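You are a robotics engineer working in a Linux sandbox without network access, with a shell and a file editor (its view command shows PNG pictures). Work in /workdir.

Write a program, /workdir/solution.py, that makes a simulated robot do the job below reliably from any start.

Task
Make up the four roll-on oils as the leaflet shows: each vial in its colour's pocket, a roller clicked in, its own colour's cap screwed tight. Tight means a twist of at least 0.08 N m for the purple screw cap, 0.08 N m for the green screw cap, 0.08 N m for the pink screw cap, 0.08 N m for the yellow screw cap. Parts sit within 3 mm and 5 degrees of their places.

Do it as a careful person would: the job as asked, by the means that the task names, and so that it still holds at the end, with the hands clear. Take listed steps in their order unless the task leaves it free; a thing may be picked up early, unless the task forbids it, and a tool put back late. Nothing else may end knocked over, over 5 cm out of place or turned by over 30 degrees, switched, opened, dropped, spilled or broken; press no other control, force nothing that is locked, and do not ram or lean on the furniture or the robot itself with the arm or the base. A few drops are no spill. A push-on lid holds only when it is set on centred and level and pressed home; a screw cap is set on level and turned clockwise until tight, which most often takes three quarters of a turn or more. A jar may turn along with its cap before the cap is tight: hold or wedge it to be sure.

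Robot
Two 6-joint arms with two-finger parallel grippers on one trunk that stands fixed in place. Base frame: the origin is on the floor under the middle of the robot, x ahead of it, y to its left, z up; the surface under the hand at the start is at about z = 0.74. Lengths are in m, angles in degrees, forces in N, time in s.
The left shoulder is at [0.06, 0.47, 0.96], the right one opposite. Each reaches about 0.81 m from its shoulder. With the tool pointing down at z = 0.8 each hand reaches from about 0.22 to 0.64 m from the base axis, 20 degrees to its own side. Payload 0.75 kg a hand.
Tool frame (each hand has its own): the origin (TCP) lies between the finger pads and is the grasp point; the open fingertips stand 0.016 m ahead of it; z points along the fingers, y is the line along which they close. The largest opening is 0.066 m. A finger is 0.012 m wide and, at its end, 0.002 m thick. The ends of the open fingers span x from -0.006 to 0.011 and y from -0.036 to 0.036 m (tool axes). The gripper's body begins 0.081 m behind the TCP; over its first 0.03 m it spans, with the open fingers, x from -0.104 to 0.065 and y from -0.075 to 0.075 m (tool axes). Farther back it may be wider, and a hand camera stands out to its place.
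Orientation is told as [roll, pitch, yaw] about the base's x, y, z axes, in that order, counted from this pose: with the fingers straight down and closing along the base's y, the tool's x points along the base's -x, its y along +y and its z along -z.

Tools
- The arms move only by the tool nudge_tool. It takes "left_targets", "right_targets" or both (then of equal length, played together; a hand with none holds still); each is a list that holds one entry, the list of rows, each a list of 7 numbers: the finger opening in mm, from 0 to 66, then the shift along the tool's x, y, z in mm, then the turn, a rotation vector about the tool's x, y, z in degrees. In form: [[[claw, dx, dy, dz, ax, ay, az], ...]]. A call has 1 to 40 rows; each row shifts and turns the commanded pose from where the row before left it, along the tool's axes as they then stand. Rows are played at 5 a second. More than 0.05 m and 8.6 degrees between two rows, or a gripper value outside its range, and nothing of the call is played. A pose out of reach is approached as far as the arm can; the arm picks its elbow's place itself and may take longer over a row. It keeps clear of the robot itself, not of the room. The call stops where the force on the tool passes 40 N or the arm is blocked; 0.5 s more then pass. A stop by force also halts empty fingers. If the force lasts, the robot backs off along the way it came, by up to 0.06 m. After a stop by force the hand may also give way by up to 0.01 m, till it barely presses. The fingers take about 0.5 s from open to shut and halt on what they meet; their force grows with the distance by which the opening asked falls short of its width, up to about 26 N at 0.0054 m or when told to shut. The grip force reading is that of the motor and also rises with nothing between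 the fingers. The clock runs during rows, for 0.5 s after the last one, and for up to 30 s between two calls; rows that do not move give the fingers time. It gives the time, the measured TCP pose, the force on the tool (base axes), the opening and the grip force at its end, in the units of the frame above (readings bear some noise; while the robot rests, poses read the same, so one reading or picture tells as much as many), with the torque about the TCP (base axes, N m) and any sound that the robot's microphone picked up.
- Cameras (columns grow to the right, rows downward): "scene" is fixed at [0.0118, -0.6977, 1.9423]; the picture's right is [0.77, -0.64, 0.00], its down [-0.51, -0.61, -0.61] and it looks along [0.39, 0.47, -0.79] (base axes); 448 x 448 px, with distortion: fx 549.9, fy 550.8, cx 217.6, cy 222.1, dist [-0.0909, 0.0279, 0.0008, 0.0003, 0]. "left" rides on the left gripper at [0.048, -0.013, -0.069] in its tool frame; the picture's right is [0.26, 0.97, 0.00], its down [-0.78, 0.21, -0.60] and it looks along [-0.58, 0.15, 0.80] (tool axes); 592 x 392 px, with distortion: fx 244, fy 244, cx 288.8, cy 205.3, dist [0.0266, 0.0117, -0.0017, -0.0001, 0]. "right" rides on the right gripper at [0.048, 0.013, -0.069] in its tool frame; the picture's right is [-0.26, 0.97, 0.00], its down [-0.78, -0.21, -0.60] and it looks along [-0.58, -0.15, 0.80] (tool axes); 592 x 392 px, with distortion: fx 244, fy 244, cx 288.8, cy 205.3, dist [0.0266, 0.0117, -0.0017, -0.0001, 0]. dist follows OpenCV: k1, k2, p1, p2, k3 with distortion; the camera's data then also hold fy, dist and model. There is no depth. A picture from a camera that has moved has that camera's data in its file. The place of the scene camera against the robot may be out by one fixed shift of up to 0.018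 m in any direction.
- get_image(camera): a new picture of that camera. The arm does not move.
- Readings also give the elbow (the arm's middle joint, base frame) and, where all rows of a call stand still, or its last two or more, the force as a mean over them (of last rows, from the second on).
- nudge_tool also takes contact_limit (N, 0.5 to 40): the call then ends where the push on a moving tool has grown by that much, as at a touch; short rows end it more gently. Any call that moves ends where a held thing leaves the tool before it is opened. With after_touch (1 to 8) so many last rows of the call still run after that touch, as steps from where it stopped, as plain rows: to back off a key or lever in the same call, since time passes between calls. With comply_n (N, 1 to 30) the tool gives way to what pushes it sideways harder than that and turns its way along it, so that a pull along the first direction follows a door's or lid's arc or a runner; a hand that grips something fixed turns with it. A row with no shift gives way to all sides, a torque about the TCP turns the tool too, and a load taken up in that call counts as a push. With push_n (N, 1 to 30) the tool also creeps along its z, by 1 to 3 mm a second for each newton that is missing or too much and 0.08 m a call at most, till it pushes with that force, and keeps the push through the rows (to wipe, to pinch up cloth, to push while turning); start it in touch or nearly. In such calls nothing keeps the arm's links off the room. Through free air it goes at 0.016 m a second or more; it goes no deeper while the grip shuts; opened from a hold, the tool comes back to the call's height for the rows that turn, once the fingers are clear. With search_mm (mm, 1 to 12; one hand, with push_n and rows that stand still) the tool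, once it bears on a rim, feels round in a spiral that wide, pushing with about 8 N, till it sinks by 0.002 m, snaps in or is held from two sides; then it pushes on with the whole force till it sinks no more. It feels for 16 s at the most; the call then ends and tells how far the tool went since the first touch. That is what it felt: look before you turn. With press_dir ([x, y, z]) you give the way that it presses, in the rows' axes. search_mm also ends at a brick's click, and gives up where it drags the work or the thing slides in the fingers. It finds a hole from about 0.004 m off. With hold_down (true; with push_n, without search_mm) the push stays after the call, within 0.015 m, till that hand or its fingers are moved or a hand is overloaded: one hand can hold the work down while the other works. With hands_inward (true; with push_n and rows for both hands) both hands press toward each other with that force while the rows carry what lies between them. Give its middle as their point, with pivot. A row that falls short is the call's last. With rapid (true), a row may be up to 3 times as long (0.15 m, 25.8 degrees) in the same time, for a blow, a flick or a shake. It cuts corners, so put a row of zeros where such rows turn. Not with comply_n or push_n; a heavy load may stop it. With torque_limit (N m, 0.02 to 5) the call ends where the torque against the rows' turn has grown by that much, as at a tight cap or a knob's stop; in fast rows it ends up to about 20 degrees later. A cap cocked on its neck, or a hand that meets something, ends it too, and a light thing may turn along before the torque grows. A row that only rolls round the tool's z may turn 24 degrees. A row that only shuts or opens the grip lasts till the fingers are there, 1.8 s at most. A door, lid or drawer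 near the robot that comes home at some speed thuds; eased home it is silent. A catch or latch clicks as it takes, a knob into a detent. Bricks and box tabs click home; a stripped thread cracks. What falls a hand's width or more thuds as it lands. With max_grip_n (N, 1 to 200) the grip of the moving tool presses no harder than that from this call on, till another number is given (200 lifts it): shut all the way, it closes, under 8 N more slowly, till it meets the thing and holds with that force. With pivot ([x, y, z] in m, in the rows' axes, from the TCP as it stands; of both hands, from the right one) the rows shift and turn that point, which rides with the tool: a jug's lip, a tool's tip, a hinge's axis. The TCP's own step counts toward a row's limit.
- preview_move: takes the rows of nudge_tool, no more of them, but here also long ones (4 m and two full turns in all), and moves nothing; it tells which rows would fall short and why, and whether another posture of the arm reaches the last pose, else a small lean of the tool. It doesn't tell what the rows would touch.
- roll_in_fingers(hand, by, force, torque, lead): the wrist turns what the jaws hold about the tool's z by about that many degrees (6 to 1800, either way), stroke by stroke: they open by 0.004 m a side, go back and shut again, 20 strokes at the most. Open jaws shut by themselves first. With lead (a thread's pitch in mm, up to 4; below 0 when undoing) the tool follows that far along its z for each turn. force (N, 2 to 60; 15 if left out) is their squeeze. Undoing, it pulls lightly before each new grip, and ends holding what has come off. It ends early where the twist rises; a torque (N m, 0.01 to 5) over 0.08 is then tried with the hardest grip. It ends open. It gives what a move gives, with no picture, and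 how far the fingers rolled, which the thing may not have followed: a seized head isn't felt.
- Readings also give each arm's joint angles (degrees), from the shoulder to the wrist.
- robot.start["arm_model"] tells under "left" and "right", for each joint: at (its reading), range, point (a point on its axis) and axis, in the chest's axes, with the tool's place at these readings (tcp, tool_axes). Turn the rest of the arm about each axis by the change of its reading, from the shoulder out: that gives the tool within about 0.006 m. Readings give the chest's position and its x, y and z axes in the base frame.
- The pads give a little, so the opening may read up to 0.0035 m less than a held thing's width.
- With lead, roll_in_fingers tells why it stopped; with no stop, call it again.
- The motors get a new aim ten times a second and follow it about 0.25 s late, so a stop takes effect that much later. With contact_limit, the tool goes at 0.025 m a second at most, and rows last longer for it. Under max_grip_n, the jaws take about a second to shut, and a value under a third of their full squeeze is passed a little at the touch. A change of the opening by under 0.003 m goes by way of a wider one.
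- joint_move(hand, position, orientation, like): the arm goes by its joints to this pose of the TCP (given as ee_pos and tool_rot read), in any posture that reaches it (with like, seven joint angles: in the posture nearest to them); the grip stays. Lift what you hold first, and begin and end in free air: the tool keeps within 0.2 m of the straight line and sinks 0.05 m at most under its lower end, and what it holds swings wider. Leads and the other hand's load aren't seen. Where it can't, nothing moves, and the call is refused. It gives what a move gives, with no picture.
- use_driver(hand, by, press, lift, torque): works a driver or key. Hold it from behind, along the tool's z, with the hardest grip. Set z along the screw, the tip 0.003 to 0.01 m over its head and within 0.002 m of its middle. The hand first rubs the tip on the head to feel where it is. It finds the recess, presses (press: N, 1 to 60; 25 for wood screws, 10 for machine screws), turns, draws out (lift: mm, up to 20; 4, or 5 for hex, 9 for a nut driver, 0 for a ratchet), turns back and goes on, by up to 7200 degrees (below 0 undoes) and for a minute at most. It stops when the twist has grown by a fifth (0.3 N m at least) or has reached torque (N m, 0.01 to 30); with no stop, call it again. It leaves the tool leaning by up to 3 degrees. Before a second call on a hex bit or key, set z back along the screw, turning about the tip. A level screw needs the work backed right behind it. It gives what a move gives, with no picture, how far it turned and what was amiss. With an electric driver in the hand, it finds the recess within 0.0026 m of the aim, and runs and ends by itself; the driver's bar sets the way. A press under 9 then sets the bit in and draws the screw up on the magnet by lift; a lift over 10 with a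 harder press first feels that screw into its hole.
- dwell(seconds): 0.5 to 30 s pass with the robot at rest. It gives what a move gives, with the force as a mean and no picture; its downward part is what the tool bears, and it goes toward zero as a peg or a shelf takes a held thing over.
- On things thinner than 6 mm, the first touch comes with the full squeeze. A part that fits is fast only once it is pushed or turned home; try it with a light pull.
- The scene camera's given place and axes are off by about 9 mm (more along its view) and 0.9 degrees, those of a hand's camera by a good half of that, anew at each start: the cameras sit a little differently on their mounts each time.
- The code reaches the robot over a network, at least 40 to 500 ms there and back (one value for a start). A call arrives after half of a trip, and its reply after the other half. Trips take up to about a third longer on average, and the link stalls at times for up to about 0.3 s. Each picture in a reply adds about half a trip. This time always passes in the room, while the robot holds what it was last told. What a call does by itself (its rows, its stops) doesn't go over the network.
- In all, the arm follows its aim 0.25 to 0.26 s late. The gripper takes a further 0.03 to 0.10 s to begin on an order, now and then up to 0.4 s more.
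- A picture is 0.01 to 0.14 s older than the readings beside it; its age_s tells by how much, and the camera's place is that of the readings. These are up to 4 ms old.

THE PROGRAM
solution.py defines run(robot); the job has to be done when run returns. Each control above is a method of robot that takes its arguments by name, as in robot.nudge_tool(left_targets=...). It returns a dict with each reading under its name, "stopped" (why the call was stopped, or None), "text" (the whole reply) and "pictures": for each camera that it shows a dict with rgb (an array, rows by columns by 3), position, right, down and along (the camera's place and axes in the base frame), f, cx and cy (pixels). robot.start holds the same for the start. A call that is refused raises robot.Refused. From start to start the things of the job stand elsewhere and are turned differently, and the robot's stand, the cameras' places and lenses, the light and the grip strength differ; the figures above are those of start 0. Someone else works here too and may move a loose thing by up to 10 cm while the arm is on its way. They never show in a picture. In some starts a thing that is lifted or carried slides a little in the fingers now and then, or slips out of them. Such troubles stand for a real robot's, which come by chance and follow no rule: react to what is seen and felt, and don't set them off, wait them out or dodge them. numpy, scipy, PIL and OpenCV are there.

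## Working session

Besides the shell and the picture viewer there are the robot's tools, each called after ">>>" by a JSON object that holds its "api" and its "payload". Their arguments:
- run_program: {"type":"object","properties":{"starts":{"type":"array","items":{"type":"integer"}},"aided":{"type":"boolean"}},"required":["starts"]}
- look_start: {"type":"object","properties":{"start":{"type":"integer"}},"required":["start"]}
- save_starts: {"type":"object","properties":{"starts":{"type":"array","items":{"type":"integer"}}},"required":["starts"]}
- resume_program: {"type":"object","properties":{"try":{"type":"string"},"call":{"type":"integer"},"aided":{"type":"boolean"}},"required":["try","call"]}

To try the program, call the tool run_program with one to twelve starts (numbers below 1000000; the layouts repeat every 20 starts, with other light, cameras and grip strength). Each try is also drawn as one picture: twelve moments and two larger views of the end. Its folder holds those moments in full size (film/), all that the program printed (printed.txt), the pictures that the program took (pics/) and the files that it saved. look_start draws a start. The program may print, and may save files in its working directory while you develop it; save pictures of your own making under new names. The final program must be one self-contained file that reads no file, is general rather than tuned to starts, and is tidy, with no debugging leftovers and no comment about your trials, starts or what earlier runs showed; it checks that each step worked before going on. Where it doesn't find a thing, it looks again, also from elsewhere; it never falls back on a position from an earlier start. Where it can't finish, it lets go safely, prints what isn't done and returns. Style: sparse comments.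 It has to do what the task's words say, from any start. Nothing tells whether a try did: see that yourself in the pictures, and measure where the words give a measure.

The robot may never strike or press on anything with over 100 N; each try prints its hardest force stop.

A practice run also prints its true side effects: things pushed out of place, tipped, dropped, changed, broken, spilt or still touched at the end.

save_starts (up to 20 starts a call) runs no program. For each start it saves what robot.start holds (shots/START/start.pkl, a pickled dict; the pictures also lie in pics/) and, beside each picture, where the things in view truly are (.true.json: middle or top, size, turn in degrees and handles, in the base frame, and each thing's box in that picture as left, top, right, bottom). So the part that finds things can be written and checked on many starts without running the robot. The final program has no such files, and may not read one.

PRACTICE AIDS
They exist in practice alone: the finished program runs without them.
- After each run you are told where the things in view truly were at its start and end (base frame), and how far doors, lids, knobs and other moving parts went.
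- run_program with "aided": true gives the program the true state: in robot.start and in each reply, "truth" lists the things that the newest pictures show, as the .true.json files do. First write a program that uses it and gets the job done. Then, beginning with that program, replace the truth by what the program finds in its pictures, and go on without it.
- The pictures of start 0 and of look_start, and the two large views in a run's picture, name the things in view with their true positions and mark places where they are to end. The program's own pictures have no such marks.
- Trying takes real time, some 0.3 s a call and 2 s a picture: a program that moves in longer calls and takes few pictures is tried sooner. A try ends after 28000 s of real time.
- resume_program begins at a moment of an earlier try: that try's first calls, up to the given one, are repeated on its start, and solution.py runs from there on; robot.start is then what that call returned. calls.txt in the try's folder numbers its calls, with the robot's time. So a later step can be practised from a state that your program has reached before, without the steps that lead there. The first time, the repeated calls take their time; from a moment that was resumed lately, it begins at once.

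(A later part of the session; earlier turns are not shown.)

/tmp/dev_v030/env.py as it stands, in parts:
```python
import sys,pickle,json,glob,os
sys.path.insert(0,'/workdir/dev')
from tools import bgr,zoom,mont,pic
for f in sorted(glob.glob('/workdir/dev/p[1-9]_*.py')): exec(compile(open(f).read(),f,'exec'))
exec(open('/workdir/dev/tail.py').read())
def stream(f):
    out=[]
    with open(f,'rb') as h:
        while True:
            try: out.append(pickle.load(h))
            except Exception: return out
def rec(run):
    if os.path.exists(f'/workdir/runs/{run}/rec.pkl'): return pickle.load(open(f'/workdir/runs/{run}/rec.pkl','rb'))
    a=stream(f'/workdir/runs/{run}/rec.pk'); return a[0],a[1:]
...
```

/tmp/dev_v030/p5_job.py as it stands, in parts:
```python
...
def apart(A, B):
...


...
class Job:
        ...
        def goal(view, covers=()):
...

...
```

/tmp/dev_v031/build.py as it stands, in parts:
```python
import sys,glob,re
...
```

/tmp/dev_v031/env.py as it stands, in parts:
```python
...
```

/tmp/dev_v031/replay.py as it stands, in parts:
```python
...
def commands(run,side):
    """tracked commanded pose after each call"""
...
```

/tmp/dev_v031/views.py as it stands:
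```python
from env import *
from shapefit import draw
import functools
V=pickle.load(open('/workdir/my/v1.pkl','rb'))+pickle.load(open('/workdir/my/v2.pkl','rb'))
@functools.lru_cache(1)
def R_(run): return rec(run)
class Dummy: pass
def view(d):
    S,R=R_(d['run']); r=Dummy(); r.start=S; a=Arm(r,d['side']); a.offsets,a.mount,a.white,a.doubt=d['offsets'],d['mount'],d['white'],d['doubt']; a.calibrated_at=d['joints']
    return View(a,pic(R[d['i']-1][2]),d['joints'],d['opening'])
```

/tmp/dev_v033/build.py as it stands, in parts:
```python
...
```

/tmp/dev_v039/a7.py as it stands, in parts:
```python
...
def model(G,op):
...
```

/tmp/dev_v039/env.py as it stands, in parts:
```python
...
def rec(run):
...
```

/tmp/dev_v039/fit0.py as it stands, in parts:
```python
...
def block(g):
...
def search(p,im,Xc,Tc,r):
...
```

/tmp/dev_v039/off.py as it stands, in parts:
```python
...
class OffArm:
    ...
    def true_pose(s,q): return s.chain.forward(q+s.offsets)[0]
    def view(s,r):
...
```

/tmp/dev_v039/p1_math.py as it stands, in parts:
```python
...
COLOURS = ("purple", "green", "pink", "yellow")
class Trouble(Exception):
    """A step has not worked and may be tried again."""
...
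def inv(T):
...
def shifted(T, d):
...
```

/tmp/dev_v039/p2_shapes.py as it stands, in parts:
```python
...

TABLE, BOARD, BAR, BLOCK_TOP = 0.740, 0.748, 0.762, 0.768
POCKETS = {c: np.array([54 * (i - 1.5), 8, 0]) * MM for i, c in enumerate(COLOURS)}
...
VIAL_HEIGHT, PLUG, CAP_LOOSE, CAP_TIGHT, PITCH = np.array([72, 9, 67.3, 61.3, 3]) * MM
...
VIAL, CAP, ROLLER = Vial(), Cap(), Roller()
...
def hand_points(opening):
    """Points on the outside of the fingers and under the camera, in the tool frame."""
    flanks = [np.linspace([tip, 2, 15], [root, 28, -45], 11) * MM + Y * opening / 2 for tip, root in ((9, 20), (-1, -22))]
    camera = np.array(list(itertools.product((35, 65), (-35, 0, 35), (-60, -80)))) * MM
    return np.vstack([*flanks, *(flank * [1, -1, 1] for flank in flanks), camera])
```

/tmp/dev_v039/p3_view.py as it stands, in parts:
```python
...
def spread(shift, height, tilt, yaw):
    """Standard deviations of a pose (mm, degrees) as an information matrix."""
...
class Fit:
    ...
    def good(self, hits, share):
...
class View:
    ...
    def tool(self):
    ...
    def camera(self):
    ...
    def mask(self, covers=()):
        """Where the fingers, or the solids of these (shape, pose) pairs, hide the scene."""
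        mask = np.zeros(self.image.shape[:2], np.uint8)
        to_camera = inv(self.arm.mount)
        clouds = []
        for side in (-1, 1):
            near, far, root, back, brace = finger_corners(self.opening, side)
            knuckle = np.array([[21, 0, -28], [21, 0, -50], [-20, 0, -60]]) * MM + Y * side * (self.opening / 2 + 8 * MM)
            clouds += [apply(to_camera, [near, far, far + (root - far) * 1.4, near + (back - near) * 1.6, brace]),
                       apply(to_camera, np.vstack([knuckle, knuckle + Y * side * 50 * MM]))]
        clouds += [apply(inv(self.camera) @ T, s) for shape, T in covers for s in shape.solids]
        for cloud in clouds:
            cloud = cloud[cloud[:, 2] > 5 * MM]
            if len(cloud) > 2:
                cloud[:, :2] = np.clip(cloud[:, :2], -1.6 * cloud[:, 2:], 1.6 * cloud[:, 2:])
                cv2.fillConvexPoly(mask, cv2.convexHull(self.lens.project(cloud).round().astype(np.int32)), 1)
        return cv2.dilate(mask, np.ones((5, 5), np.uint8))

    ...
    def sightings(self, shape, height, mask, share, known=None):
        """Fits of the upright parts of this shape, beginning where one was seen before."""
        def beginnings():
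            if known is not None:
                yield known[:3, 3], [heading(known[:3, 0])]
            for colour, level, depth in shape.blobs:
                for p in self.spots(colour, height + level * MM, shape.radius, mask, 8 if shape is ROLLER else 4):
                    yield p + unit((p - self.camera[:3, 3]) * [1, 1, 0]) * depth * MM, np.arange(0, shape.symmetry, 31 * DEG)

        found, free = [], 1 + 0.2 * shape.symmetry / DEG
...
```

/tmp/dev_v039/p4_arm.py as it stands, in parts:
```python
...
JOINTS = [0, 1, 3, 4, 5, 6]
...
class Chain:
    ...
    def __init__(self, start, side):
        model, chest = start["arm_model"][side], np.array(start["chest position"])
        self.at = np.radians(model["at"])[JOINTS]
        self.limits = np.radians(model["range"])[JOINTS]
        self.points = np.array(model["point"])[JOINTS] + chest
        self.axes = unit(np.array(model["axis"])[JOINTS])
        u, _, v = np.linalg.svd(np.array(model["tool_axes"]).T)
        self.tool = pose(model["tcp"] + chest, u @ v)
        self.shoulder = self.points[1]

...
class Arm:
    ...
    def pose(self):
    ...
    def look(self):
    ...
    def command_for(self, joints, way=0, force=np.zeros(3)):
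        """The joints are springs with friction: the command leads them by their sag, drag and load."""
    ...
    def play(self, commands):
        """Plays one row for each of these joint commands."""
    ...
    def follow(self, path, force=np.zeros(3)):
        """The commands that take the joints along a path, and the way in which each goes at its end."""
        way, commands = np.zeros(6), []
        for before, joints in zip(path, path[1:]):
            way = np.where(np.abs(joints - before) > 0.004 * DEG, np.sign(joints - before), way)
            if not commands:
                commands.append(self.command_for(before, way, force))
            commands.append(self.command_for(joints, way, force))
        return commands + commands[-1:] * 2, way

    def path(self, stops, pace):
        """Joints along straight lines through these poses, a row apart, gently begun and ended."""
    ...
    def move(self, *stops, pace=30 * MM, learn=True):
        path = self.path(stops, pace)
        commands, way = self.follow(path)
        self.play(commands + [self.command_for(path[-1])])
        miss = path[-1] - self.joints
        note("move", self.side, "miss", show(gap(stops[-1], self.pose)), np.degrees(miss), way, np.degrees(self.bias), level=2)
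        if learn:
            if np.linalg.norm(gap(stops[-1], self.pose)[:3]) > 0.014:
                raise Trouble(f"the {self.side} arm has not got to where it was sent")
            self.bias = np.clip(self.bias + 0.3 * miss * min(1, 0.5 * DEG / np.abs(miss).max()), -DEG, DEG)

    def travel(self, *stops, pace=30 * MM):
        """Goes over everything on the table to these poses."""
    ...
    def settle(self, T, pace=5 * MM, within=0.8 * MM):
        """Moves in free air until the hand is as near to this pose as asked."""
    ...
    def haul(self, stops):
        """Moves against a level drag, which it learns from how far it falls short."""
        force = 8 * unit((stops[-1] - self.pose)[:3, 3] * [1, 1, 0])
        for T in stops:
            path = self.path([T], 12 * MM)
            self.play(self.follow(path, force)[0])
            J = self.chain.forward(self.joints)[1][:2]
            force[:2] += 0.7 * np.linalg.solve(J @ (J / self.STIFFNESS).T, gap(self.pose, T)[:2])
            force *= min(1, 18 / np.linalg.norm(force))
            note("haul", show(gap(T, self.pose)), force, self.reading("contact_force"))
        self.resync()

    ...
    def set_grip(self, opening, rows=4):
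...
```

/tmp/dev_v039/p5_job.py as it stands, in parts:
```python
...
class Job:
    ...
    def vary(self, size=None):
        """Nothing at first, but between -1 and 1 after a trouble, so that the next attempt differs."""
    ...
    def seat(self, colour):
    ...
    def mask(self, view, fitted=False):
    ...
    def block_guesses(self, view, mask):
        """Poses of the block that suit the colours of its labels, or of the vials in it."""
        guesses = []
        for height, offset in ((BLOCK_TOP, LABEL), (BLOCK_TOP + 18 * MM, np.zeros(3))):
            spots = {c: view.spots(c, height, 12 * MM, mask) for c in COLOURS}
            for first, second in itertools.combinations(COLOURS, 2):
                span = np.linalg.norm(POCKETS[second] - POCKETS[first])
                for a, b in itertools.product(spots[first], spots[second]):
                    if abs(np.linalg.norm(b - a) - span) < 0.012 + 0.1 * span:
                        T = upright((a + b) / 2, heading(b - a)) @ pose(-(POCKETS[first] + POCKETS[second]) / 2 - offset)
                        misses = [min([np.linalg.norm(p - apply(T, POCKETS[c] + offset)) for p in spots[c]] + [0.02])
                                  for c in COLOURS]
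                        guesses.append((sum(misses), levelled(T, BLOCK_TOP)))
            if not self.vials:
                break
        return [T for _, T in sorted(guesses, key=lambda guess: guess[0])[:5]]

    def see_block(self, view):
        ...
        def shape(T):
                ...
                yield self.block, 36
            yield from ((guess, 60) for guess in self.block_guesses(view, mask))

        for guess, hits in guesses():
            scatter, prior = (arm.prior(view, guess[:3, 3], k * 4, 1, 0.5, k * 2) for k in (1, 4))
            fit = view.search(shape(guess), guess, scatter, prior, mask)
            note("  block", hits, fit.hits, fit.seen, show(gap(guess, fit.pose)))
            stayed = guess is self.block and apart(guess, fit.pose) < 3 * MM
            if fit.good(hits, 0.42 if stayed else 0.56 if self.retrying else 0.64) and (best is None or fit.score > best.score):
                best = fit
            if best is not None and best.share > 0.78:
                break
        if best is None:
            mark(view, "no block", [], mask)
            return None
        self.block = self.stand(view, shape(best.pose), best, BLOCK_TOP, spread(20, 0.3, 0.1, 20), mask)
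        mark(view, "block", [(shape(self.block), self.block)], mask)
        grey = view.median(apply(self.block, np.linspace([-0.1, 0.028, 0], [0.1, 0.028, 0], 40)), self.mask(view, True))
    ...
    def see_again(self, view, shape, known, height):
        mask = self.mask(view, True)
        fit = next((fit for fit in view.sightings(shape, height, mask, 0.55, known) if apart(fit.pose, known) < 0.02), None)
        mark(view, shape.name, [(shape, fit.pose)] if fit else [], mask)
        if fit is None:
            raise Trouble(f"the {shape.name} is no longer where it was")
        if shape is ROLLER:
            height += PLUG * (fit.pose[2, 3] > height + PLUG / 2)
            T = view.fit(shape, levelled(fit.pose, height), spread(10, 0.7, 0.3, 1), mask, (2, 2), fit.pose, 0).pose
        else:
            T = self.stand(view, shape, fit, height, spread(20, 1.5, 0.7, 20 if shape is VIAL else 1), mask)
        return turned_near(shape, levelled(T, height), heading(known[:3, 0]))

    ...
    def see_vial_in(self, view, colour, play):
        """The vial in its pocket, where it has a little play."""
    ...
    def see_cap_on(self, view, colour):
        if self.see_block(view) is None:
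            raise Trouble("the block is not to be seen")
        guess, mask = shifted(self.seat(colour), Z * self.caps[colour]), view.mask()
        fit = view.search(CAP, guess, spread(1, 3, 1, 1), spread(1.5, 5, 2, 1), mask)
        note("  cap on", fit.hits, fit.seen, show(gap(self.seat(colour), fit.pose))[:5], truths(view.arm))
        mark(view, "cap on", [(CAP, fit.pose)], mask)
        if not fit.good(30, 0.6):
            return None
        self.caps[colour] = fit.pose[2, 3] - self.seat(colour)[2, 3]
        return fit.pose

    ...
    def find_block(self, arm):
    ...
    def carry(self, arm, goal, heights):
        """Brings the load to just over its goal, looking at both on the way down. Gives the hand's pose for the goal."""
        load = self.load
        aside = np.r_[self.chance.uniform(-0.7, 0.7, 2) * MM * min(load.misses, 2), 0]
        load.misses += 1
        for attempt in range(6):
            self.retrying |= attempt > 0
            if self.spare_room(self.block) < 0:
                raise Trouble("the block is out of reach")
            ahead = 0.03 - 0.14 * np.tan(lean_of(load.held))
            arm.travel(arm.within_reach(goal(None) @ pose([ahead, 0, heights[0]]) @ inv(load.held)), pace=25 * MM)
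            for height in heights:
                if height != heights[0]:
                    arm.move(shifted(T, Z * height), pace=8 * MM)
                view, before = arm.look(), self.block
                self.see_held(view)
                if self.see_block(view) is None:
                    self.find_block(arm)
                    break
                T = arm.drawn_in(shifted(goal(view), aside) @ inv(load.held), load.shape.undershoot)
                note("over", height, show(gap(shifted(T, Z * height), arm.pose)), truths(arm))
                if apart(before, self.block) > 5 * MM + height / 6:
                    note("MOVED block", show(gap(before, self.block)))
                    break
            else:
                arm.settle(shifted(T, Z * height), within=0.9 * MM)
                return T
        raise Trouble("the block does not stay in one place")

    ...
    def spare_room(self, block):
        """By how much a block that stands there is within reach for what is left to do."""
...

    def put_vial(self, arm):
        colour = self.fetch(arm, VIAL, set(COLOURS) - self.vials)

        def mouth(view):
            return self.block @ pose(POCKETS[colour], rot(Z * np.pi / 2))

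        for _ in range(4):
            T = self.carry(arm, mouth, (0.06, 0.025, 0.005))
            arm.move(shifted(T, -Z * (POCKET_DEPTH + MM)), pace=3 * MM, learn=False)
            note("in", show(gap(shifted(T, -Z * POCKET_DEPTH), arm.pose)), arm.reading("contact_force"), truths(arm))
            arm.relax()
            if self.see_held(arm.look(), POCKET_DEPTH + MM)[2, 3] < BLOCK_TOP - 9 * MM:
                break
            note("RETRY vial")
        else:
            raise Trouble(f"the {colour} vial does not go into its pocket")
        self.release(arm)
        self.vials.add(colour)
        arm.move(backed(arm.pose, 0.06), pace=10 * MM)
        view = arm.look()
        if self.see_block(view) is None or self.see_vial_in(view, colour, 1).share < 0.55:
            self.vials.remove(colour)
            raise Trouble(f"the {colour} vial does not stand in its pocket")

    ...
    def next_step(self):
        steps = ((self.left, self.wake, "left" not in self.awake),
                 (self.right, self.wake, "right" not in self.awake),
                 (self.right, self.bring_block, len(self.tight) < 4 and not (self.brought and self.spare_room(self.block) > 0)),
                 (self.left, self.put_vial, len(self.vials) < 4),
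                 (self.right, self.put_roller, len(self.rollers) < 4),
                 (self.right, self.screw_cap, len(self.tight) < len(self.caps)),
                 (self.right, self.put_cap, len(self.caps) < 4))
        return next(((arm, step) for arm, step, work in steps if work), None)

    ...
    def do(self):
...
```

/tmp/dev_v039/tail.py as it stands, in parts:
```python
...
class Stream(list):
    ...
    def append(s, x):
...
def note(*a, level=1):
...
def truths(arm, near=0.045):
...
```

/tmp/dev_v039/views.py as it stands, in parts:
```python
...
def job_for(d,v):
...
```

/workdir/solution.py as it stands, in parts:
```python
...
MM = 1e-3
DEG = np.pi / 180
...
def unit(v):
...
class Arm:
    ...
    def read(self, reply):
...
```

```bash
cd /workdir; python3 dev/build.py dev/x40.py 039_start101:put_cap443
```

```text
resume at call 443
1527 lines
```

>>> {"api": "resume_program", "payload": {"try": "039_start101", "call": 443, "aided": true}}

```text
start 101: the program ran to its end; ended at 1018 s after 73 calls; force stops 0; side effects: none; picture: runs/040_start101/film.png
truly, at the start (base frame, m): slate filling block middle [0.589, -0.055, 0.754], turned -64.0 degrees; lavender oil vial middle [0.628, 0.213, 0.784], turned -89.0 degrees; mint oil vial middle [0.547, 0.302, 0.784], turned -89.0 degrees; rose oil vial middle [0.627, 0.303, 0.784], turned -89.0 degrees; lemon oil vial middle [0.548, 0.212, 0.784], turned -89.0 degrees; roller ball middle [0.616, -0.323, 0.764], turned -101.0 degrees; purple screw cap middle [0.519, -0.407, 0.763], turned -101.0 degrees; roller ball middle [0.607, -0.372, 0.764], turned -101.0 degrees; green screw cap middle [0.538, -0.305, 0.763], turned -101.0 degrees; roller ball middle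 [0.598, -0.421, 0.764], turned -101.0 degrees; pink screw cap middle [0.509, -0.458, 0.763], turned -101.0 degrees; roller ball middle [0.588, -0.471, 0.764], turned -101.0 degrees; yellow screw cap middle [0.529, -0.356, 0.763], turned -101.0 degrees; roller board middle [0.553, -0.387, 0.751], turned -101.0 degrees
truly, at the end (base frame, m): slate filling block middle [0.326, -0.07, 0.754], turned -151.0 degrees; lavender oil vial middle [0.401, -0.038, 0.788], turned -150.0 degrees; mint oil vial middle [0.354, -0.065, 0.788], turned -151.0 degrees; rose oil vial middle [0.307, -0.09, 0.788], turned -149.0 degrees; lemon oil vial middle [0.259, -0.116, 0.788], turned -151.0 degrees; purple screw cap middle [0.401, -0.038, 0.828], turned -22.0 degrees; roller ball middle [0.45, -0.179, 0.748], turned 15.0 degrees; green screw cap middle [0.539, -0.305, 0.763], turned -101.0 degrees; roller ball middle [0.354, -0.065, 0.827], turned -51.0 degrees; pink screw cap middle [0.307, -0.09, 0.828], turned -16.0 degrees; yellow screw cap middle [0.53, -0.356, 0.763], turned -101.0 degrees; oil bottle board middle [0.577, 0.257, 0.744], turned -89.0 degrees; roller board middle [0.554, -0.387, 0.751], turned -101.0 degrees
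purple -1 [(-0.02, -51.0, -151.0), (-0.07, -49.0, -149.0), (-0.15, -48.0, -148.0), (-0.17, -46.0, -148.0), (-0.2, -44.0, -149.0), (-0.13, -42.0, -149.0), (-0.12, -40.0, -149.0), (-0.13, -38.0, -149.0), (-0.07, -36.0, -149.0), (-0.05, -34.0, -149.0), (-0.05, -32.0, -149.0), (-0.05, -30.0, -149.0), (-0.04, -27.0, -149.0), (-0.02, -25.0, -149.0), (-0.02, -23.0, -149.0), (-0.03, -22.0, -149.0)]
pink 1 [(0.01, -48.0, -153.0), (0.23, -49.0, -154.0)]
pink -1 [(-0.01, -47.0, -152.0), (-0.01, -44.0, -149.0), (-0.16, -43.0, -148.0), (-0.16, -41.0, -148.0), (-0.15, -39.0, -148.0), (-0.11, -37.0, -148.0), (-0.11, -35.0, -148.0), (-0.14, -33.0, -149.0), (-0.12, -31.0, -149.0), (-0.07, -29.0, -149.0), (-0.09, -27.0, -149.0), (-0.09, -25.0, -149.0), (-0.1, -23.0, -149.0), (-0.06, -21.0, -149.0), (-0.05, -19.0, -149.0), (-0.07, -16.0, -149.0)]
```

```bash
cd /workdir/dev; python3 - <<'E'
from env import *
S,R=rec('040_start101')
def rl(r): return [((np.array(t['centre'])*1000).round().astype(int).tolist(),t['tilt']) for t in r.get('truth',[]) if t['name']=='roller ball']
print('start',S['time'],rl(S))
last=None
for i,(n,kw,r) in enumerate(R,1):
    x=rl(r)
    if 'truth' in r and i<12 or r.get('heard'): print(i,n,r.get('time'),x,r.get('heard'))
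S,R=rec('039_start101')
print(R[442][2].get('time'),rl(R[442][2]), rl(R[441][2]))
E
head -3 ../runs/040_start101/calls.txt | cut -c1-200; wc -l ../runs/040_start101/calls.txt; ls ../runs/040_start101/film
```

```text
start 898.3 [([154, -145, 751], 0), ([450, -179, 748], 95), ([354, -65, 827], 0), ([401, -38, 827], 0)]
1 joint_move 899.5 [([154, -145, 751], 0), ([450, -179, 748], 95), ([354, -65, 827], 0), ([401, -38, 827], 0)] None
2 nudge_tool 901.7 [([154, -145, 751], 0), ([450, -179, 748], 95), ([354, -65, 827], 0), ([401, -38, 827], 0)] None
3 get_image None [([154, -145, 751], 0), ([450, -179, 748], 95), ([354, -65, 827], 0), ([401, -38, 827], 0)] None
4 nudge_tool 904.8 [([154, -145, 751], 0), ([450, -179, 748], 95), ([354, -65, 827], 0), ([401, -38, 827], 0)] None
5 get_image None [([154, -145, 751], 0), ([450, -179, 748], 95), ([354, -65, 827], 0), ([401, -38, 827], 0)] None
6 nudge_tool 910.1 [([154, -145, 751], 0), ([450, -179, 748], 95), ([354, -65, 827], 0), ([401, -38, 827], 0)] None
7 nudge_tool 912.0 [([154, -145, 751], 0), ([450, -179, 748], 95), ([354, -65, 827], 0), ([401, -38, 827], 0)] None
8 nudge_tool 913.8 [([154, -145, 751], 0), ([450, -179, 748], 95), ([354, -65, 827], 0), ([401, -38, 827], 0)] None
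9 nudge_tool 915.8 [([154, -145, 751], 0), ([450, -179, 748], 95), ([354, -65, 827], 0), ([401, -38, 827], 0)] None
10 nudge_tool 918.2 [([154, -145, 751], 0), ([450, -179, 748], 95), ([354, -65, 827], 0), ([401, -38, 827], 0)] None
11 nudge_tool 919.4 [([154, -145, 751], 0), ([450, -179, 748], 95), ([354, -65, 827], 0), ([400, -38, 827], 0)] None
None [([262, -118, 827], 0), ([309, -91, 827], 0), ([356, -65, 827], 0), ([403, -38, 827], 0)] [([262, -118, 827], 0), ([309, -91, 827], 0), ([356, -65, 827], 0), ([403, -38, 827], 0)]
1 0.9 s joint_move
2 5.4 s nudge_tool
3 7.0 s nudge_tool
516 ../runs/040_start101/calls.txt
00_0s.png
01_39s.png
02_76s.png
03_110s.png
04_164s.png
05_248s.png
06_313s.png
07_436s.png
08_603s.png
09_752s.png
10_879s.png
11_1018s.png
```

View /workdir/runs/040_start101/film.png

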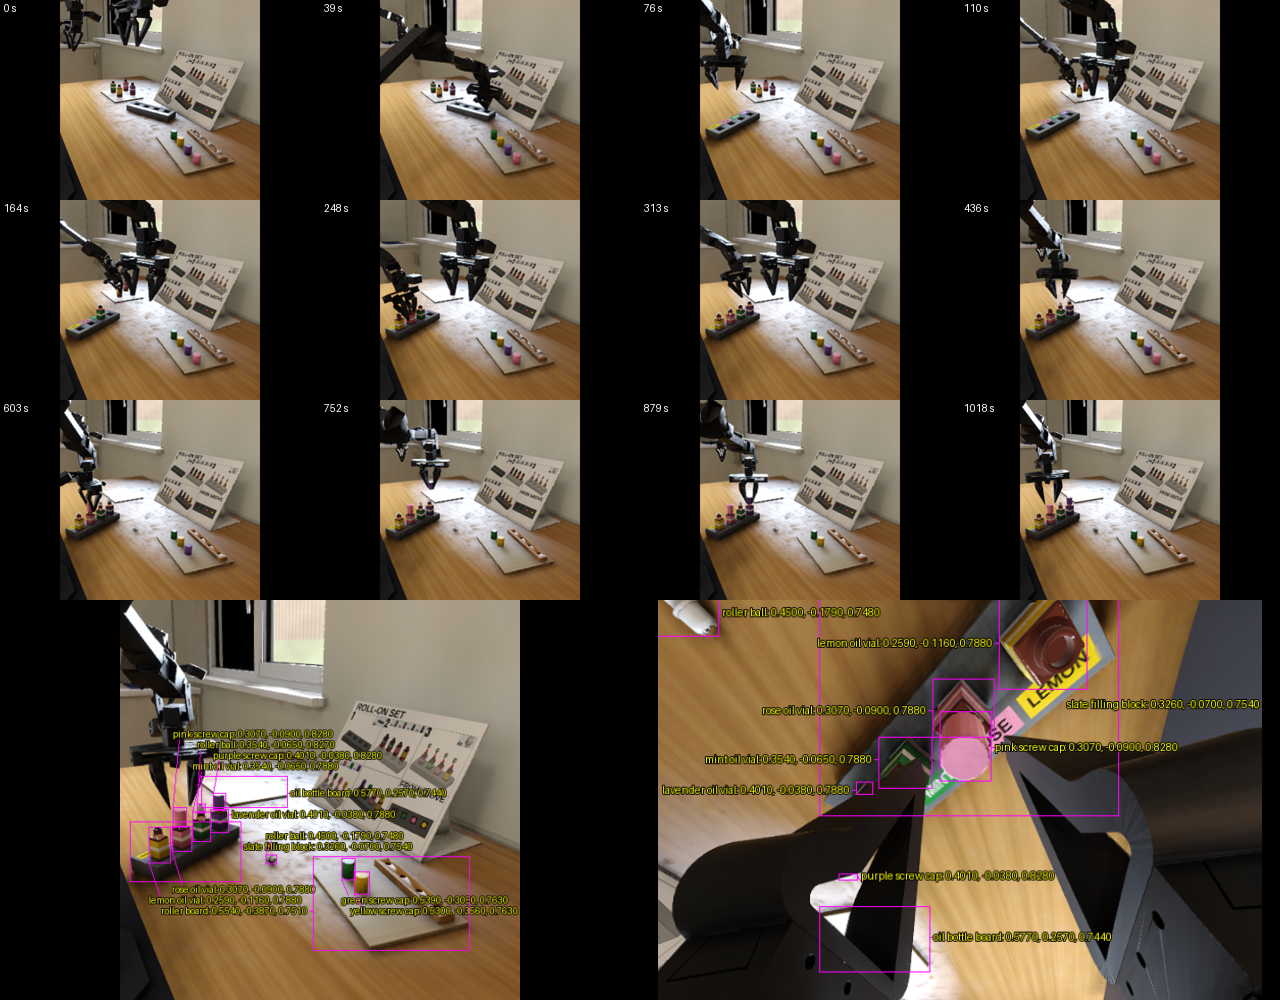

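```bash
cd /workdir; python3 dev/build.py final; cp solution.py /tmp/final.py; python3 dev/build.py; python3 - <<'E'
import ast,re,collections
src=open('/tmp/final.py').read(); t=ast.parse(src)
for i,l in enumerate(src.splitlines(),1):
    if len(l)>120: print('LONG',i,len(l),l.strip()[:70])
names=collections.Counter(re.findall(r'\w+',src))
for n in ast.walk(t):
    if isinstance(n,(ast.FunctionDef,ast.ClassDef)) and names[n.name]<2: print('unused def',n.name)
    if isinstance(n,ast.FunctionDef):
        st={x.id for x in ast.walk(n) if isinstance(x,ast.Name) and isinstance(x.ctx,ast.Store)}|{a.arg for a in n.args.args}
        ld={x.id for x in ast.walk(n) if isinstance(x,ast.Name) and isinstance(x.ctx,ast.Load)}
        if st-ld-{'_','self'}: print('unused in',n.name,st-ld-{'_','self'})
    if isinstance(n,(ast.Name,ast.Attribute)) and isinstance(n.ctx,ast.Store):
        k=getattr(n,'id',None) or n.attr
        if names[k]<2: print('once',k)
E
```

```text
1397 lines
1502 lines
LONG 304 122 flanks = [np.linspace([tip, 2, 15], [root, 28, -45], 11) * MM + Y * op
LONG 412 121 knuckle = np.array([[21, 0, -28], [21, 0, -50], [-20, 0, -60]]) * MM +
LONG 524 125 yield p + unit((p - self.camera[:3, 3]) * [1, 1, 0]) * depth * MM, np.
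LONG 938 121 T = upright((a + b) / 2, heading(b - a)) @ pose(-(POCKETS[first] + POC
LONG 962 128 if fit.good(hits, 0.42 if stayed else 0.56 if self.retrying else 0.64)
LONG 976 124 fit = next((fit for fit in view.sightings(shape, height, mask, 0.55, k
LONG 1109 121 """Brings the load to just over its goal, looking at both on the way d
LONG 1351 128 (self.right, self.bring_block, len(self.tight) < 4 and not (self.broug
unused def run
unused in edges {'eye'}
unused in swatches {'eye'}
unused in move {'way'}
once TABLE
unused in mouth {'view'}
once limits
```

```bash
cd /workdir/dev; python3 - <<'E'
def sub(f,*pairs):
    s=open(f).read()
    for a,b in pairs:
        assert s.count(a)==1,(f,a,s.count(a))
        s=s.replace(a,b)
    open(f,'w').write(s)
sub('p2_shapes.py',
("TABLE, BOARD, BAR, BLOCK_TOP = 0.740, 0.748, 0.762, 0.768","BOARD, BAR, BLOCK_TOP = 0.748, 0.762, 0.768"),
("""    flanks = [np.linspace([tip, 2, 15], [root, 28, -45], 11) * MM + Y * opening / 2 for tip, root in ((9, 20), (-1, -22))]
""","""    flanks = [np.linspace([tip, 2, 15], [root, 28, -45], 11) * MM + Y * opening / 2
              for tip, root in ((9, 20), (-1, -22))]
"""))
sub('p3_view.py',
("""            knuckle = np.array([[21, 0, -28], [21, 0, -50], [-20, 0, -60]]) * MM + Y * side * (self.opening / 2 + 8 * MM)
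""","""            knuckle = (np.array([[21, 8, -28], [21, 8, -50], [-20, 8, -60]]) * MM + Y * self.opening / 2) * [1, side, 1]
"""),
("""                    yield p + unit((p - self.camera[:3, 3]) * [1, 1, 0]) * depth * MM, np.arange(0, shape.symmetry, 31 * DEG)
""","""                    away = unit((p - self.camera[:3, 3]) * [1, 1, 0])
                    yield p + away * depth * MM, np.arange(0, shape.symmetry, 31 * DEG)
"""))
sub('p4_arm.py',
("""        self.limits = np.radians(model["range"])[JOINTS]
""",""),
('''"""The commands that take the joints along a path, and the way in which each goes at its end."""''','''"""The commands that take the joints along a path."""'''),
("return commands + commands[-1:] * 2, way","return commands + commands[-1:] * 2"),
("""        commands, way = self.follow(path)
        self.play(commands + [self.command_for(path[-1])])
""","""        self.play(self.follow(path) + [self.command_for(path[-1])])
"""),
("np.degrees(miss), way, np.degrees(self.bias)","np.degrees(miss), np.degrees(self.bias)"),
("self.play(self.follow(path, force)[0])","self.play(self.follow(path, force))"))
sub('p5_job.py',
("""                span = np.linalg.norm(POCKETS[second] - POCKETS[first])
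""","""                span, middle = np.linalg.norm(POCKETS[second] - POCKETS[first]), (POCKETS[first] + POCKETS[second]) / 2
"""),
("pose(-(POCKETS[first] + POCKETS[second]) / 2 - offset)","pose(-middle - offset)"),
("""            if fit.good(hits, 0.42 if stayed else 0.56 if self.retrying else 0.64) and (best is None or fit.score > best.score):
""","""            share = 0.42 if stayed else 0.56 if self.retrying else 0.64
            if fit.good(hits, share) and (best is None or fit.score > best.score):
"""),
("""        fit = next((fit for fit in view.sightings(shape, height, mask, 0.55, known) if apart(fit.pose, known) < 0.02), None)
""","""        fits = view.sightings(shape, height, mask, 0.55, known)
        fit = next((fit for fit in fits if apart(fit.pose, known) < 0.02), None)
"""),
('''"""Brings the load to just over its goal, looking at both on the way down. Gives the hand's pose for the goal."""''','''"""Brings the load to just over its goal, looking at both on the way down. Gives the hand's pose there."""'''),
("""        steps = ((self.left, self.wake, "left" not in self.awake),
""","""        block_near = self.brought and self.spare_room(self.block) > 0
        steps = ((self.left, self.wake, "left" not in self.awake),
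"""),
("len(self.tight) < 4 and not (self.brought and self.spare_room(self.block) > 0)),","len(self.tight) < 4 and not block_near),"))
E
grep -n TABLE *.py | head -3; cd ..; python3 dev/build.py final; awk 'length>120' solution.py; python3 dev/build.py; sed -n 255,300p dev/p5_job.py
```

```text
1400 lines
1505 lines
                arm.move(backed(T, back), pace=15 * MM)
            elif shape is ROLLER:
                arm.settle(backed(T, 0.008))
                arm.move(shifted(T, -Z * 3.5 * MM), pace=3 * MM, learn=False)
                arm.relax()
                height = apply(arm.pose, finger_corners(arm.opening, 1)[0])[2]
            else:
                arm.settle(T, pace=6 * MM, within=1.2 * MM)
            view = arm.look()
            before, part = part, self.see_again(view, shape, part, height)
            note("  near", back, show(gap(before, part)))
            if apart(before, part) > 5 * MM + back / 6:
                raise Trouble(f"the {shape.name} has been moved")
            if shape is not ROLLER:
                misfits += view.colour_misfits(shape, part, self.mask(view, True))
            if not back and apart(before, part) < 2 * MM:
                break
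        colour = min(colours, key=lambda c: (misfits[COLOURS.index(c)], COLOURS.index(c)))
        note("colour", colour, misfits, truths(arm))
        if shape is not ROLLER and not misfits.any():
            raise Trouble(f"the colour of the {shape.name} is not to be seen")
        if part[2, 3] > height + PLUG / 2:
            note("RETRY on plug")
            arm.settle(shifted(arm.pose, Z * (PLUG + MM)))
        load = Load(arm, shape, part)
        load.held[1, 3] -= apply(load.held, Z * shape.grip_height)[1]
        arm.set_grip(0, 6)
        note("grip", arm.opening, arm.reading("gripper_force"), show(gap(DOWN4, load.held)), truths(arm))
        if not -4 * MM < arm.opening - shape.width < 2 * MM:
            raise Trouble(f"the fingers have not closed on the {shape.name}")
        self.load = load
        arm.move(shifted(arm.pose, Z * 0.02), pace=6 * MM)
        self.see_held(arm.look())
        if shape is not ROLLER and np.linalg.norm(load.held[:3, 3] - load.taken[:3, 3]) > 7 * MM:
            raise Trouble(f"the {shape.name} has slid in the fingers")
        return colour

    def carry(self, arm, goal, heights):
        """Brings the load to just over its goal, looking at both on the way down. Gives the hand's pose there."""
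        load = self.load
        aside = np.r_[self.chance.uniform(-0.7, 0.7, 2) * MM * min(load.misses, 2), 0]
        load.misses += 1
        for attempt in range(6):
            self.retrying |= attempt > 0
            if self.spare_room(self.block) < 0:
                raise Trouble("the block is out of reach")
```

```bash
cd /workdir/dev; cat > k9.py <<'E'
from views import *
import collections
res=collections.defaultdict(list)
for d in V:
    if d['title']!='block' or d['load'] or d['run'][:3]<'033': continue
    v=view(d); j=job_for(d,v); j.block=d['items'][0][1]; j.retrying=True
    over=v.tool[2,3]>0.89
    if not over and np.random.default_rng(d['i']).random()>0.15: continue
    if j.block[0,3]>0.45: continue
    for c in COLOURS:
        if len(j.rollers)==0:
            f=j.see_vial_in(v,c,1); res['vial',c in j.vials,over].append((f.hits,f.share,d['run'],d['i']))
        elif c in j.rollers:
            guess=shifted(j.seat(c),Z*CAP_LOOSE); f=v.search(CAP,guess,spread(1,3,1,1),spread(1.5,5,2,1),v.mask())
            res['cap',c in j.caps,over].append((f.hits,f.share,d['run'],d['i']))
for k,r in sorted(res.items()):
    a=np.array([x[:2] for x in r]); print(k,len(a),'hits',np.percentile(a[:,0],[0,10,50,90,100]),'share',np.percentile(a[:,1],[0,10,50,90,100]).round(2))
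    if not k[1]: print('    ',[(x[0],round(x[1],2)) for x in sorted(r,key=lambda x:-x[0]*x[1])[:8]])
E
python3 k9.py; cd ..; python3 - <<'E'
import glob,re,numpy as np
a=[];b=[]
for f in glob.glob('runs/03[789]*/notes.txt'):
    L=open(f).read().splitlines()
    for i,l in enumerate(L):
        m=re.search(r'seated \w+ (\d+) (\d+)',l)
        if m and i+1<len(L) and 'checkpoint' in L[i+1]: a.append(int(m[1])/int(m[2]))
        m=re.search(r'cap on (\d+) (\d+)',l)
        if m: b.append((int(m[1]),int(m[1])/max(1,int(m[2]))))
print(len(a),np.percentile(a,[0,1,5,50])); print(len(b),np.percentile(b,[0,1,5,50],axis=0))
E
```

```text
('cap', False, np.False_) 77 hits [ 0.  0.  7. 33. 45.] share [0.   0.   0.3  0.61 0.77]
     [(45, 0.69), (41, 0.68), (41, 0.64), (33, 0.69), (33, 0.65), (36, 0.5), (30, 0.58), (27, 0.61)]
('cap', True, np.False_) 127 hits [ 0.  0. 52. 82. 87.] share [0.   0.   0.88 0.98 1.  ]
('vial', False, np.False_) 12 hits [ 7.   8.1 15.5 18.  21. ] share [0.05 0.07 0.13 0.16 0.28]
     [(21, 0.28), (18, 0.15), (16, 0.16), (18, 0.13), (15, 0.15), (17, 0.12), (17, 0.12), (14, 0.1)]
('vial', False, np.True_) 184 hits [ 0.  6. 16. 29. 43.] share [0.   0.09 0.18 0.33 0.52]
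     [(43, 0.44), (40, 0.4), (39, 0.39), (38, 0.4), (37, 0.39), (37, 0.39), (36, 0.36), (34, 0.36)]
('vial', True, np.False_) 44 hits [  0.    4.7  98.  119.7 125. ] share [0.   0.83 0.91 0.97 1.  ]
('vial', True, np.True_) 80 hits [  0.   12.7  66.5  82.  109. ] share [0.   0.64 0.8  0.94 1.  ]
136 [0.76470588 0.79226632 0.85609244 0.94690265]
528 [[57.          0.6627907 ]
 [62.          0.74663244]
 [67.          0.80931554]
 [78.          0.90856844]]
```

```bash
cd /workdir/dev; python3 - <<'E'
def sub(f,*pairs):
    s=open(f).read()
    for a,b in pairs:
        assert s.count(a)==1,(f,a,s.count(a))
        s=s.replace(a,b)
    open(f,'w').write(s)
sub('p5_job.py',
("""        load = self.load
        if load and arm.opening > load.shape.width - 10 * MM:
            T = arm.true_pose(load.joints) @ load.taken @ inv(load.held)
            if apart(arm.pose, T) > 0.03:
                arm.travel(shifted(T, Z * 0.03), pace=20 * MM)
            for attempt in range(8 if load.shape is ROLLER else 0):
                aim = shifted(T, np.r_[self.vary(2) * attempt * 0.4 * MM, 0])
                arm.settle(shifted(aim, Z * (PLUG + 3 * MM)))
                arm.move(shifted(aim, Z * 3 * MM), pace=2 * MM, learn=False)
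                if arm.pose[2, 3] < T[2, 3] + 6 * MM:
                    return
            arm.settle(shifted(T, Z * (4 * MM + PLUG * (load.shape is ROLLER))))
            arm.move(shifted(arm.pose, -Z * 5 * MM), pace=3 * MM, learn=False)
""",'''        """Lowers the load where it was taken until it stands. A roller's plug has to find its hole."""
        load = self.load
        if not load or arm.opening < 4 * MM:
            return
        T = arm.true_pose(load.joints) @ load.taken @ inv(load.held)
        if apart(arm.pose, T) > 0.015:
            arm.travel(shifted(T, Z * 0.045), pace=20 * MM)
        for attempt in range(8 if load.shape is ROLLER else 0):
            aim = shifted(T, np.r_[self.vary(2) * attempt * 0.4 * MM, 0])
            arm.settle(shifted(aim, Z * (PLUG + 3 * MM)))
            arm.move(shifted(aim, Z * 3 * MM), pace=2 * MM, learn=False)
            if arm.pose[2, 3] < T[2, 3] + 6 * MM:
                return
        for height in np.arange(-MM, min(arm.pose[2, 3] - T[2, 3], 0.045), 5 * MM)[::-1]:
            arm.move(shifted(T, Z * height), pace=3 * MM, learn=False)
            note("lower", height, arm.pose[2, 3] - T[2, 3], truths(arm))
            if arm.pose[2, 3] > T[2, 3] + height + 4 * MM:
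                return
'''),
("""    def put_vial(self, arm):
        colour =""",'''    def take_stock(self, arm):
        """A vial that has left the fingers may have come to stand in its pocket. Tells whether one has."""
        self.find_block(arm)
        view = arm.look()
        found = {c for c in set(COLOURS) - self.vials if self.see_vial_in(view, c, 1).good(48, 0.62)}
        self.vials |= found
        return bool(found)

    def put_vial(self, arm):
        if self.retrying and self.take_stock(arm):
            return
        colour ='''),
("if not fit.good(30, 0.6):","if not fit.good(48, 0.6):"))
E
cat > x41.py <<'E'


def experiment(robot):
    job = Job(robot)
    fetch, carry = job.fetch, job.carry
    count = collections.Counter()
    seed = int(abs(robot.start["left_ee_pos"][0]) * 1e4)
    rng = np.random.default_rng(seed)

    def drop(arm, up, then=0.0):
        arm.move(shifted(arm.pose, Z * up), pace=8 * MM)
        arm.set_grip(arm.opening + 6 * MM, 3)
        arm.set_grip(0, 4)
        note("INJECT drop", up, arm.opening, truths(arm))
        if then:
            arm.move(shifted(arm.pose, Z * then), pace=8 * MM)

    def fetch2(arm, shape, colours):
        colour = fetch(arm, shape, colours)
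        count[shape.name] += 1
        k = count[shape.name]
        if shape is VIAL and k == 1:
            drop(arm, 0.012)
        if shape is VIAL and k == 3:
            drop(arm, 0.03, 0.02)
        if shape is CAP and k == 1:
            drop(arm, 0.015, 0.02)
        if shape is ROLLER and k == 1:
            drop(arm, -0.006, 0.02)
        return colour

    def carry2(arm, goal, heights):
        T = carry(arm, goal, heights)
        count["carry"] += 1
        if count["carry"] == 3 and job.load.shape is VIAL:
            arm.set_grip(arm.opening + 6 * MM, 3)
            arm.move(shifted(arm.pose, Z * 0.05), pace=8 * MM)
            arm.set_grip(0, 4)
            note("INJECT over pocket", truths(arm))
            raise Trouble("injected: left the tool")
        return T

    job.fetch, job.carry = fetch2, carry2
    job.do()
E
cd ..; python3 dev/build.py dev/x41.py
```

```text
1564 lines
```

>>> {"api": "run_program", "payload": {"starts": [121,123,125,128], "aided": true}}

```text
start 121: the program ran to its end; ended at 0 s after 0 calls; force stops 0; side effects: none; picture: runs/041_start121/film.png
truly, at the start (base frame, m): slate filling block middle [0.589, -0.055, 0.754], turned -64.0 degrees; mint oil vial middle [0.547, 0.302, 0.784], turned -89.0 degrees; rose oil vial middle [0.627, 0.303, 0.784], turned -89.0 degrees; roller ball middle [0.616, -0.323, 0.764], turned -101.0 degrees; purple screw cap middle [0.519, -0.407, 0.763], turned -101.0 degrees; roller ball middle [0.607, -0.372, 0.764], turned -101.0 degrees; green screw cap middle [0.538, -0.305, 0.763], turned -101.0 degrees; roller ball middle [0.598, -0.421, 0.764], turned -101.0 degrees; pink screw cap middle [0.509, -0.458, 0.763], turned -101.0 degrees;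 roller ball middle [0.588, -0.471, 0.764], turned -101.0 degrees; yellow screw cap middle [0.529, -0.356, 0.763], turned -101.0 degrees; roller board middle [0.553, -0.387, 0.751], turned -101.0 degrees
truly, at the end (base frame, m): slate filling block middle [0.589, -0.055, 0.754], turned -64.0 degrees; mint oil vial middle [0.547, 0.302, 0.784], turned -89.0 degrees; rose oil vial middle [0.627, 0.303, 0.784], turned -89.0 degrees; roller ball middle [0.616, -0.323, 0.764], turned -101.0 degrees; purple screw cap middle [0.519, -0.407, 0.763], turned -101.0 degrees; roller ball middle [0.607, -0.372, 0.764], turned -101.0 degrees; green screw cap middle [0.538, -0.305, 0.763], turned -101.0 degrees; roller ball middle [0.598, -0.421, 0.764], turned -101.0 degrees; pink screw cap middle [0.509, -0.458, 0.763], turned -101.0 degrees; roller ball middle [0.588, -0.471, 0.764], turned -101.0 degrees; yellow screw cap middle [0.529, -0.356, 0.763], turned -101.0 degrees; roller board middle [0.553, -0.387, 0.751], turned -101.0 degrees
point
    if REC.live: pickle.dump(STATES, open('states.pkl', 'wb'))
                 ~~~~~~~~~~~^^^^^^^^^^^^^^^^^^^^^^^^^^^^^^^^^^
AttributeError: Can't get local object 'experiment.<locals>.fetch2'

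start 123: the program ran to its end; ended at 0 s after 0 calls; force stops 0; side effects: none; picture: runs/041_start123/film.png
truly, at the start (base frame, m): slate filling block middle [0.585, -0.021, 0.754], turned -86.0 degrees; lavender oil vial middle [0.624, 0.198, 0.784], turned -92.0 degrees; mint oil vial middle [0.547, 0.291, 0.784], turned -92.0 degrees; rose oil vial middle [0.627, 0.288, 0.784], turned -92.0 degrees; lemon oil vial middle [0.544, 0.201, 0.784], turned -92.0 degrees; roller ball middle [0.609, -0.314, 0.764], turned -90.0 degrees; purple screw cap middle [0.528, -0.414, 0.763], turned -90.0 degrees; roller ball middle [0.608, -0.364, 0.764], turned -90.0 degrees; green screw cap middle [0.529, -0.31, 0.763], turned -90.0 degrees; roller ball middle [0.608, -0.414, 0.764], turned -90.0 degrees; pink screw cap middle [0.528, -0.466, 0.763], turned -90.0 degrees; roller ball middle [0.608, -0.464, 0.764], turned -90.0 degrees; yellow screw cap middle [0.528, -0.362, 0.763], turned -90.0 degrees; oil bottle board middle [0.576, 0.245, 0.744], turned -92.0 degrees; roller board middle [0.558, -0.388, 0.751], turned -90.0 degrees
truly, at the end (base frame, m): slate filling block middle [0.585, -0.021, 0.754], turned -86.0 degrees; lavender oil vial middle [0.624, 0.198, 0.784], turned -92.0 degrees; mint oil vial middle [0.547, 0.291, 0.784], turned -92.0 degrees; rose oil vial middle [0.627, 0.288, 0.784], turned -92.0 degrees; lemon oil vial middle [0.544, 0.201, 0.784], turned -92.0 degrees; roller ball middle [0.609, -0.314, 0.764], turned -90.0 degrees; purple screw cap middle [0.528, -0.414, 0.763], turned -90.0 degrees; roller ball middle [0.608, -0.364, 0.764], turned -90.0 degrees; green screw cap middle [0.529, -0.31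, 0.763], turned -90.0 degrees; roller ball middle [0.608, -0.414, 0.764], turned -90.0 degrees; pink screw cap middle [0.528, -0.466, 0.763], turned -90.0 degrees; roller ball middle [0.608, -0.464, 0.764], turned -90.0 degrees; yellow screw cap middle [0.528, -0.362, 0.763], turned -90.0 degrees; oil bottle board middle [0.576, 0.245, 0.744], turned -92.0 degrees; roller board middle [0.558, -0.388, 0.751], turned -90.0 degrees
point
    if REC.live: pickle.dump(STATES, open('states.pkl', 'wb'))
                 ~~~~~~~~~~~^^^^^^^^^^^^^^^^^^^^^^^^^^^^^^^^^^
AttributeError: Can't get local object 'experiment.<locals>.fetch2'

start 125: the program ran to its end; ended at 0 s after 0 calls; force stops 0; side effects: none; picture: runs/041_start125/film.png
truly, at the start (base frame, m): slate filling block middle [0.544, -0.045, 0.754], turned -66.0 degrees; lavender oil vial middle [0.603, 0.215, 0.784], turned -92.0 degrees; mint oil vial middle [0.527, 0.308, 0.784], turned -92.0 degrees; rose oil vial middle [0.607, 0.304, 0.784], turned -92.0 degrees; lemon oil vial middle [0.523, 0.218, 0.784], turned -92.0 degrees; roller ball middle [0.615, -0.315, 0.764], turned -90.0 degrees; purple screw cap middle [0.535, -0.416, 0.763], turned -90.0 degrees; roller ball middle [0.615, -0.365, 0.764], turned -90.0 degrees; green screw cap middle [0.535, -0.312, 0.763], turned -90.0 degrees; roller ball middle [0.615, -0.415, 0.764], turned -90.0 degrees; pink screw cap middle [0.535, -0.468, 0.763], turned -90.0 degrees; roller ball middle [0.615, -0.465, 0.764], turned -90.0 degrees; yellow screw cap middle [0.535, -0.364, 0.763], turned -90.0 degrees; oil bottle board middle [0.555, 0.262, 0.744], turned -92.0 degrees; roller board middle [0.565, -0.39, 0.751],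 turned -90.0 degrees
truly, at the end (base frame, m): slate filling block middle [0.544, -0.045, 0.754], turned -66.0 degrees; lavender oil vial middle [0.603, 0.215, 0.784], turned -92.0 degrees; mint oil vial middle [0.527, 0.308, 0.784], turned -92.0 degrees; rose oil vial middle [0.607, 0.304, 0.784], turned -92.0 degrees; lemon oil vial middle [0.523, 0.218, 0.784], turned -92.0 degrees; roller ball middle [0.615, -0.315, 0.764], turned -90.0 degrees; purple screw cap middle [0.535, -0.416, 0.763], turned -90.0 degrees; roller ball middle [0.615, -0.365, 0.764], turned -90.0 degrees; green screw cap middle [0.535, -0.312, 0.763], turned -90.0 degrees; roller ball middle [0.615, -0.415, 0.764], turned -90.0 degrees; pink screw cap middle [0.535, -0.468, 0.763], turned -90.0 degrees; roller ball middle [0.615, -0.465, 0.764], turned -90.0 degrees; yellow screw cap middle [0.535, -0.364, 0.763], turned -90.0 degrees; oil bottle board middle [0.555, 0.262, 0.744], turned -92.0 degrees; roller board middle [0.565, -0.39, 0.751], turned -90.0 degrees
point
    if REC.live: pickle.dump(STATES, open('states.pkl', 'wb'))
                 ~~~~~~~~~~~^^^^^^^^^^^^^^^^^^^^^^^^^^^^^^^^^^
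AttributeError: Can't get local object 'experiment.<locals>.fetch2'

start 128: the program ran to its end; ended at 0 s after 0 calls; force stops 0; side effects: none; picture: runs/041_start128/film.png
truly, at the start (base frame, m): slate filling block middle [0.572, -0.056, 0.754], turned -82.0 degrees; lavender oil vial middle [0.615, 0.205, 0.784], turned -90.0 degrees; mint oil vial middle [0.535, 0.295, 0.784], turned -90.0 degrees; rose oil vial middle [0.615, 0.295, 0.784], turned -90.0 degrees; lemon oil vial middle [0.535, 0.205, 0.784], turned -90.0 degrees; roller ball middle [0.592, -0.317, 0.764], turned -83.0 degrees; purple screw cap middle [0.524, -0.426, 0.763], turned -83.0 degrees; roller ball middle [0.598, -0.367, 0.764], turned -83.0 degrees; green screw cap middle [0.512, -0.323, 0.763], turned -83.0 degrees; roller ball middle [0.604, -0.416, 0.764], turned -83.0 degrees; pink screw cap middle [0.53, -0.478, 0.763], turned -83.0 degrees; roller ball middle [0.609, -0.466, 0.764], turned -83.0 degrees; yellow screw cap middle [0.518, -0.375, 0.763], turned -83.0 degrees; roller board middle [0.551, -0.397, 0.751], turned -83.0 degrees; oil bottle board middle [0.565, 0.25, 0.744], turned -90.0 degrees
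truly, at the end (base frame, m): slate filling block middle [0.572, -0.056, 0.754], turned -82.0 degrees; lavender oil vial middle [0.615, 0.205, 0.784], turned -90.0 degrees; mint oil vial middle [0.535, 0.295, 0.784], turned -90.0 degrees; rose oil vial middle [0.615, 0.295, 0.784], turned -90.0 degrees; lemon oil vial middle [0.535, 0.205, 0.784], turned -90.0 degrees; roller ball middle [0.592, -0.317, 0.764], turned -83.0 degrees; purple screw cap middle [0.524, -0.426, 0.763], turned -83.0 degrees; roller ball middle [0.598, -0.367, 0.764], turned -83.0 degrees; green screw cap middle [0.512, -0.323, 0.763], turned -83.0 degrees; roller ball middle [0.604, -0.416, 0.764], turned -83.0 degrees; pink screw cap middle [0.53, -0.478, 0.763], turned -83.0 degrees; roller ball middle [0.609, -0.466, 0.764], turned -83.0 degrees; yellow screw cap middle [0.518, -0.375, 0.763], turned -83.0 degrees; roller board middle [0.551, -0.397, 0.751], turned -83.0 degrees; oil bottle board middle [0.565, 0.25, 0.744], turned -90.0 degrees
point
    if REC.live: pickle.dump(STATES, open('states.pkl', 'wb'))
                 ~~~~~~~~~~~^^^^^^^^^^^^^^^^^^^^^^^^^^^^^^^^^^
AttributeError: Can't get local object 'experiment.<locals>.fetch2'
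```

```bash
cd /workdir; sed -i 's/^    job = Job(robot)$/    global checkpoint\n    checkpoint = lambda job, name: name\n    job = Job(robot)/' dev/x41.py; python3 dev/build.py dev/x41.py
```

```text
1566 lines
```

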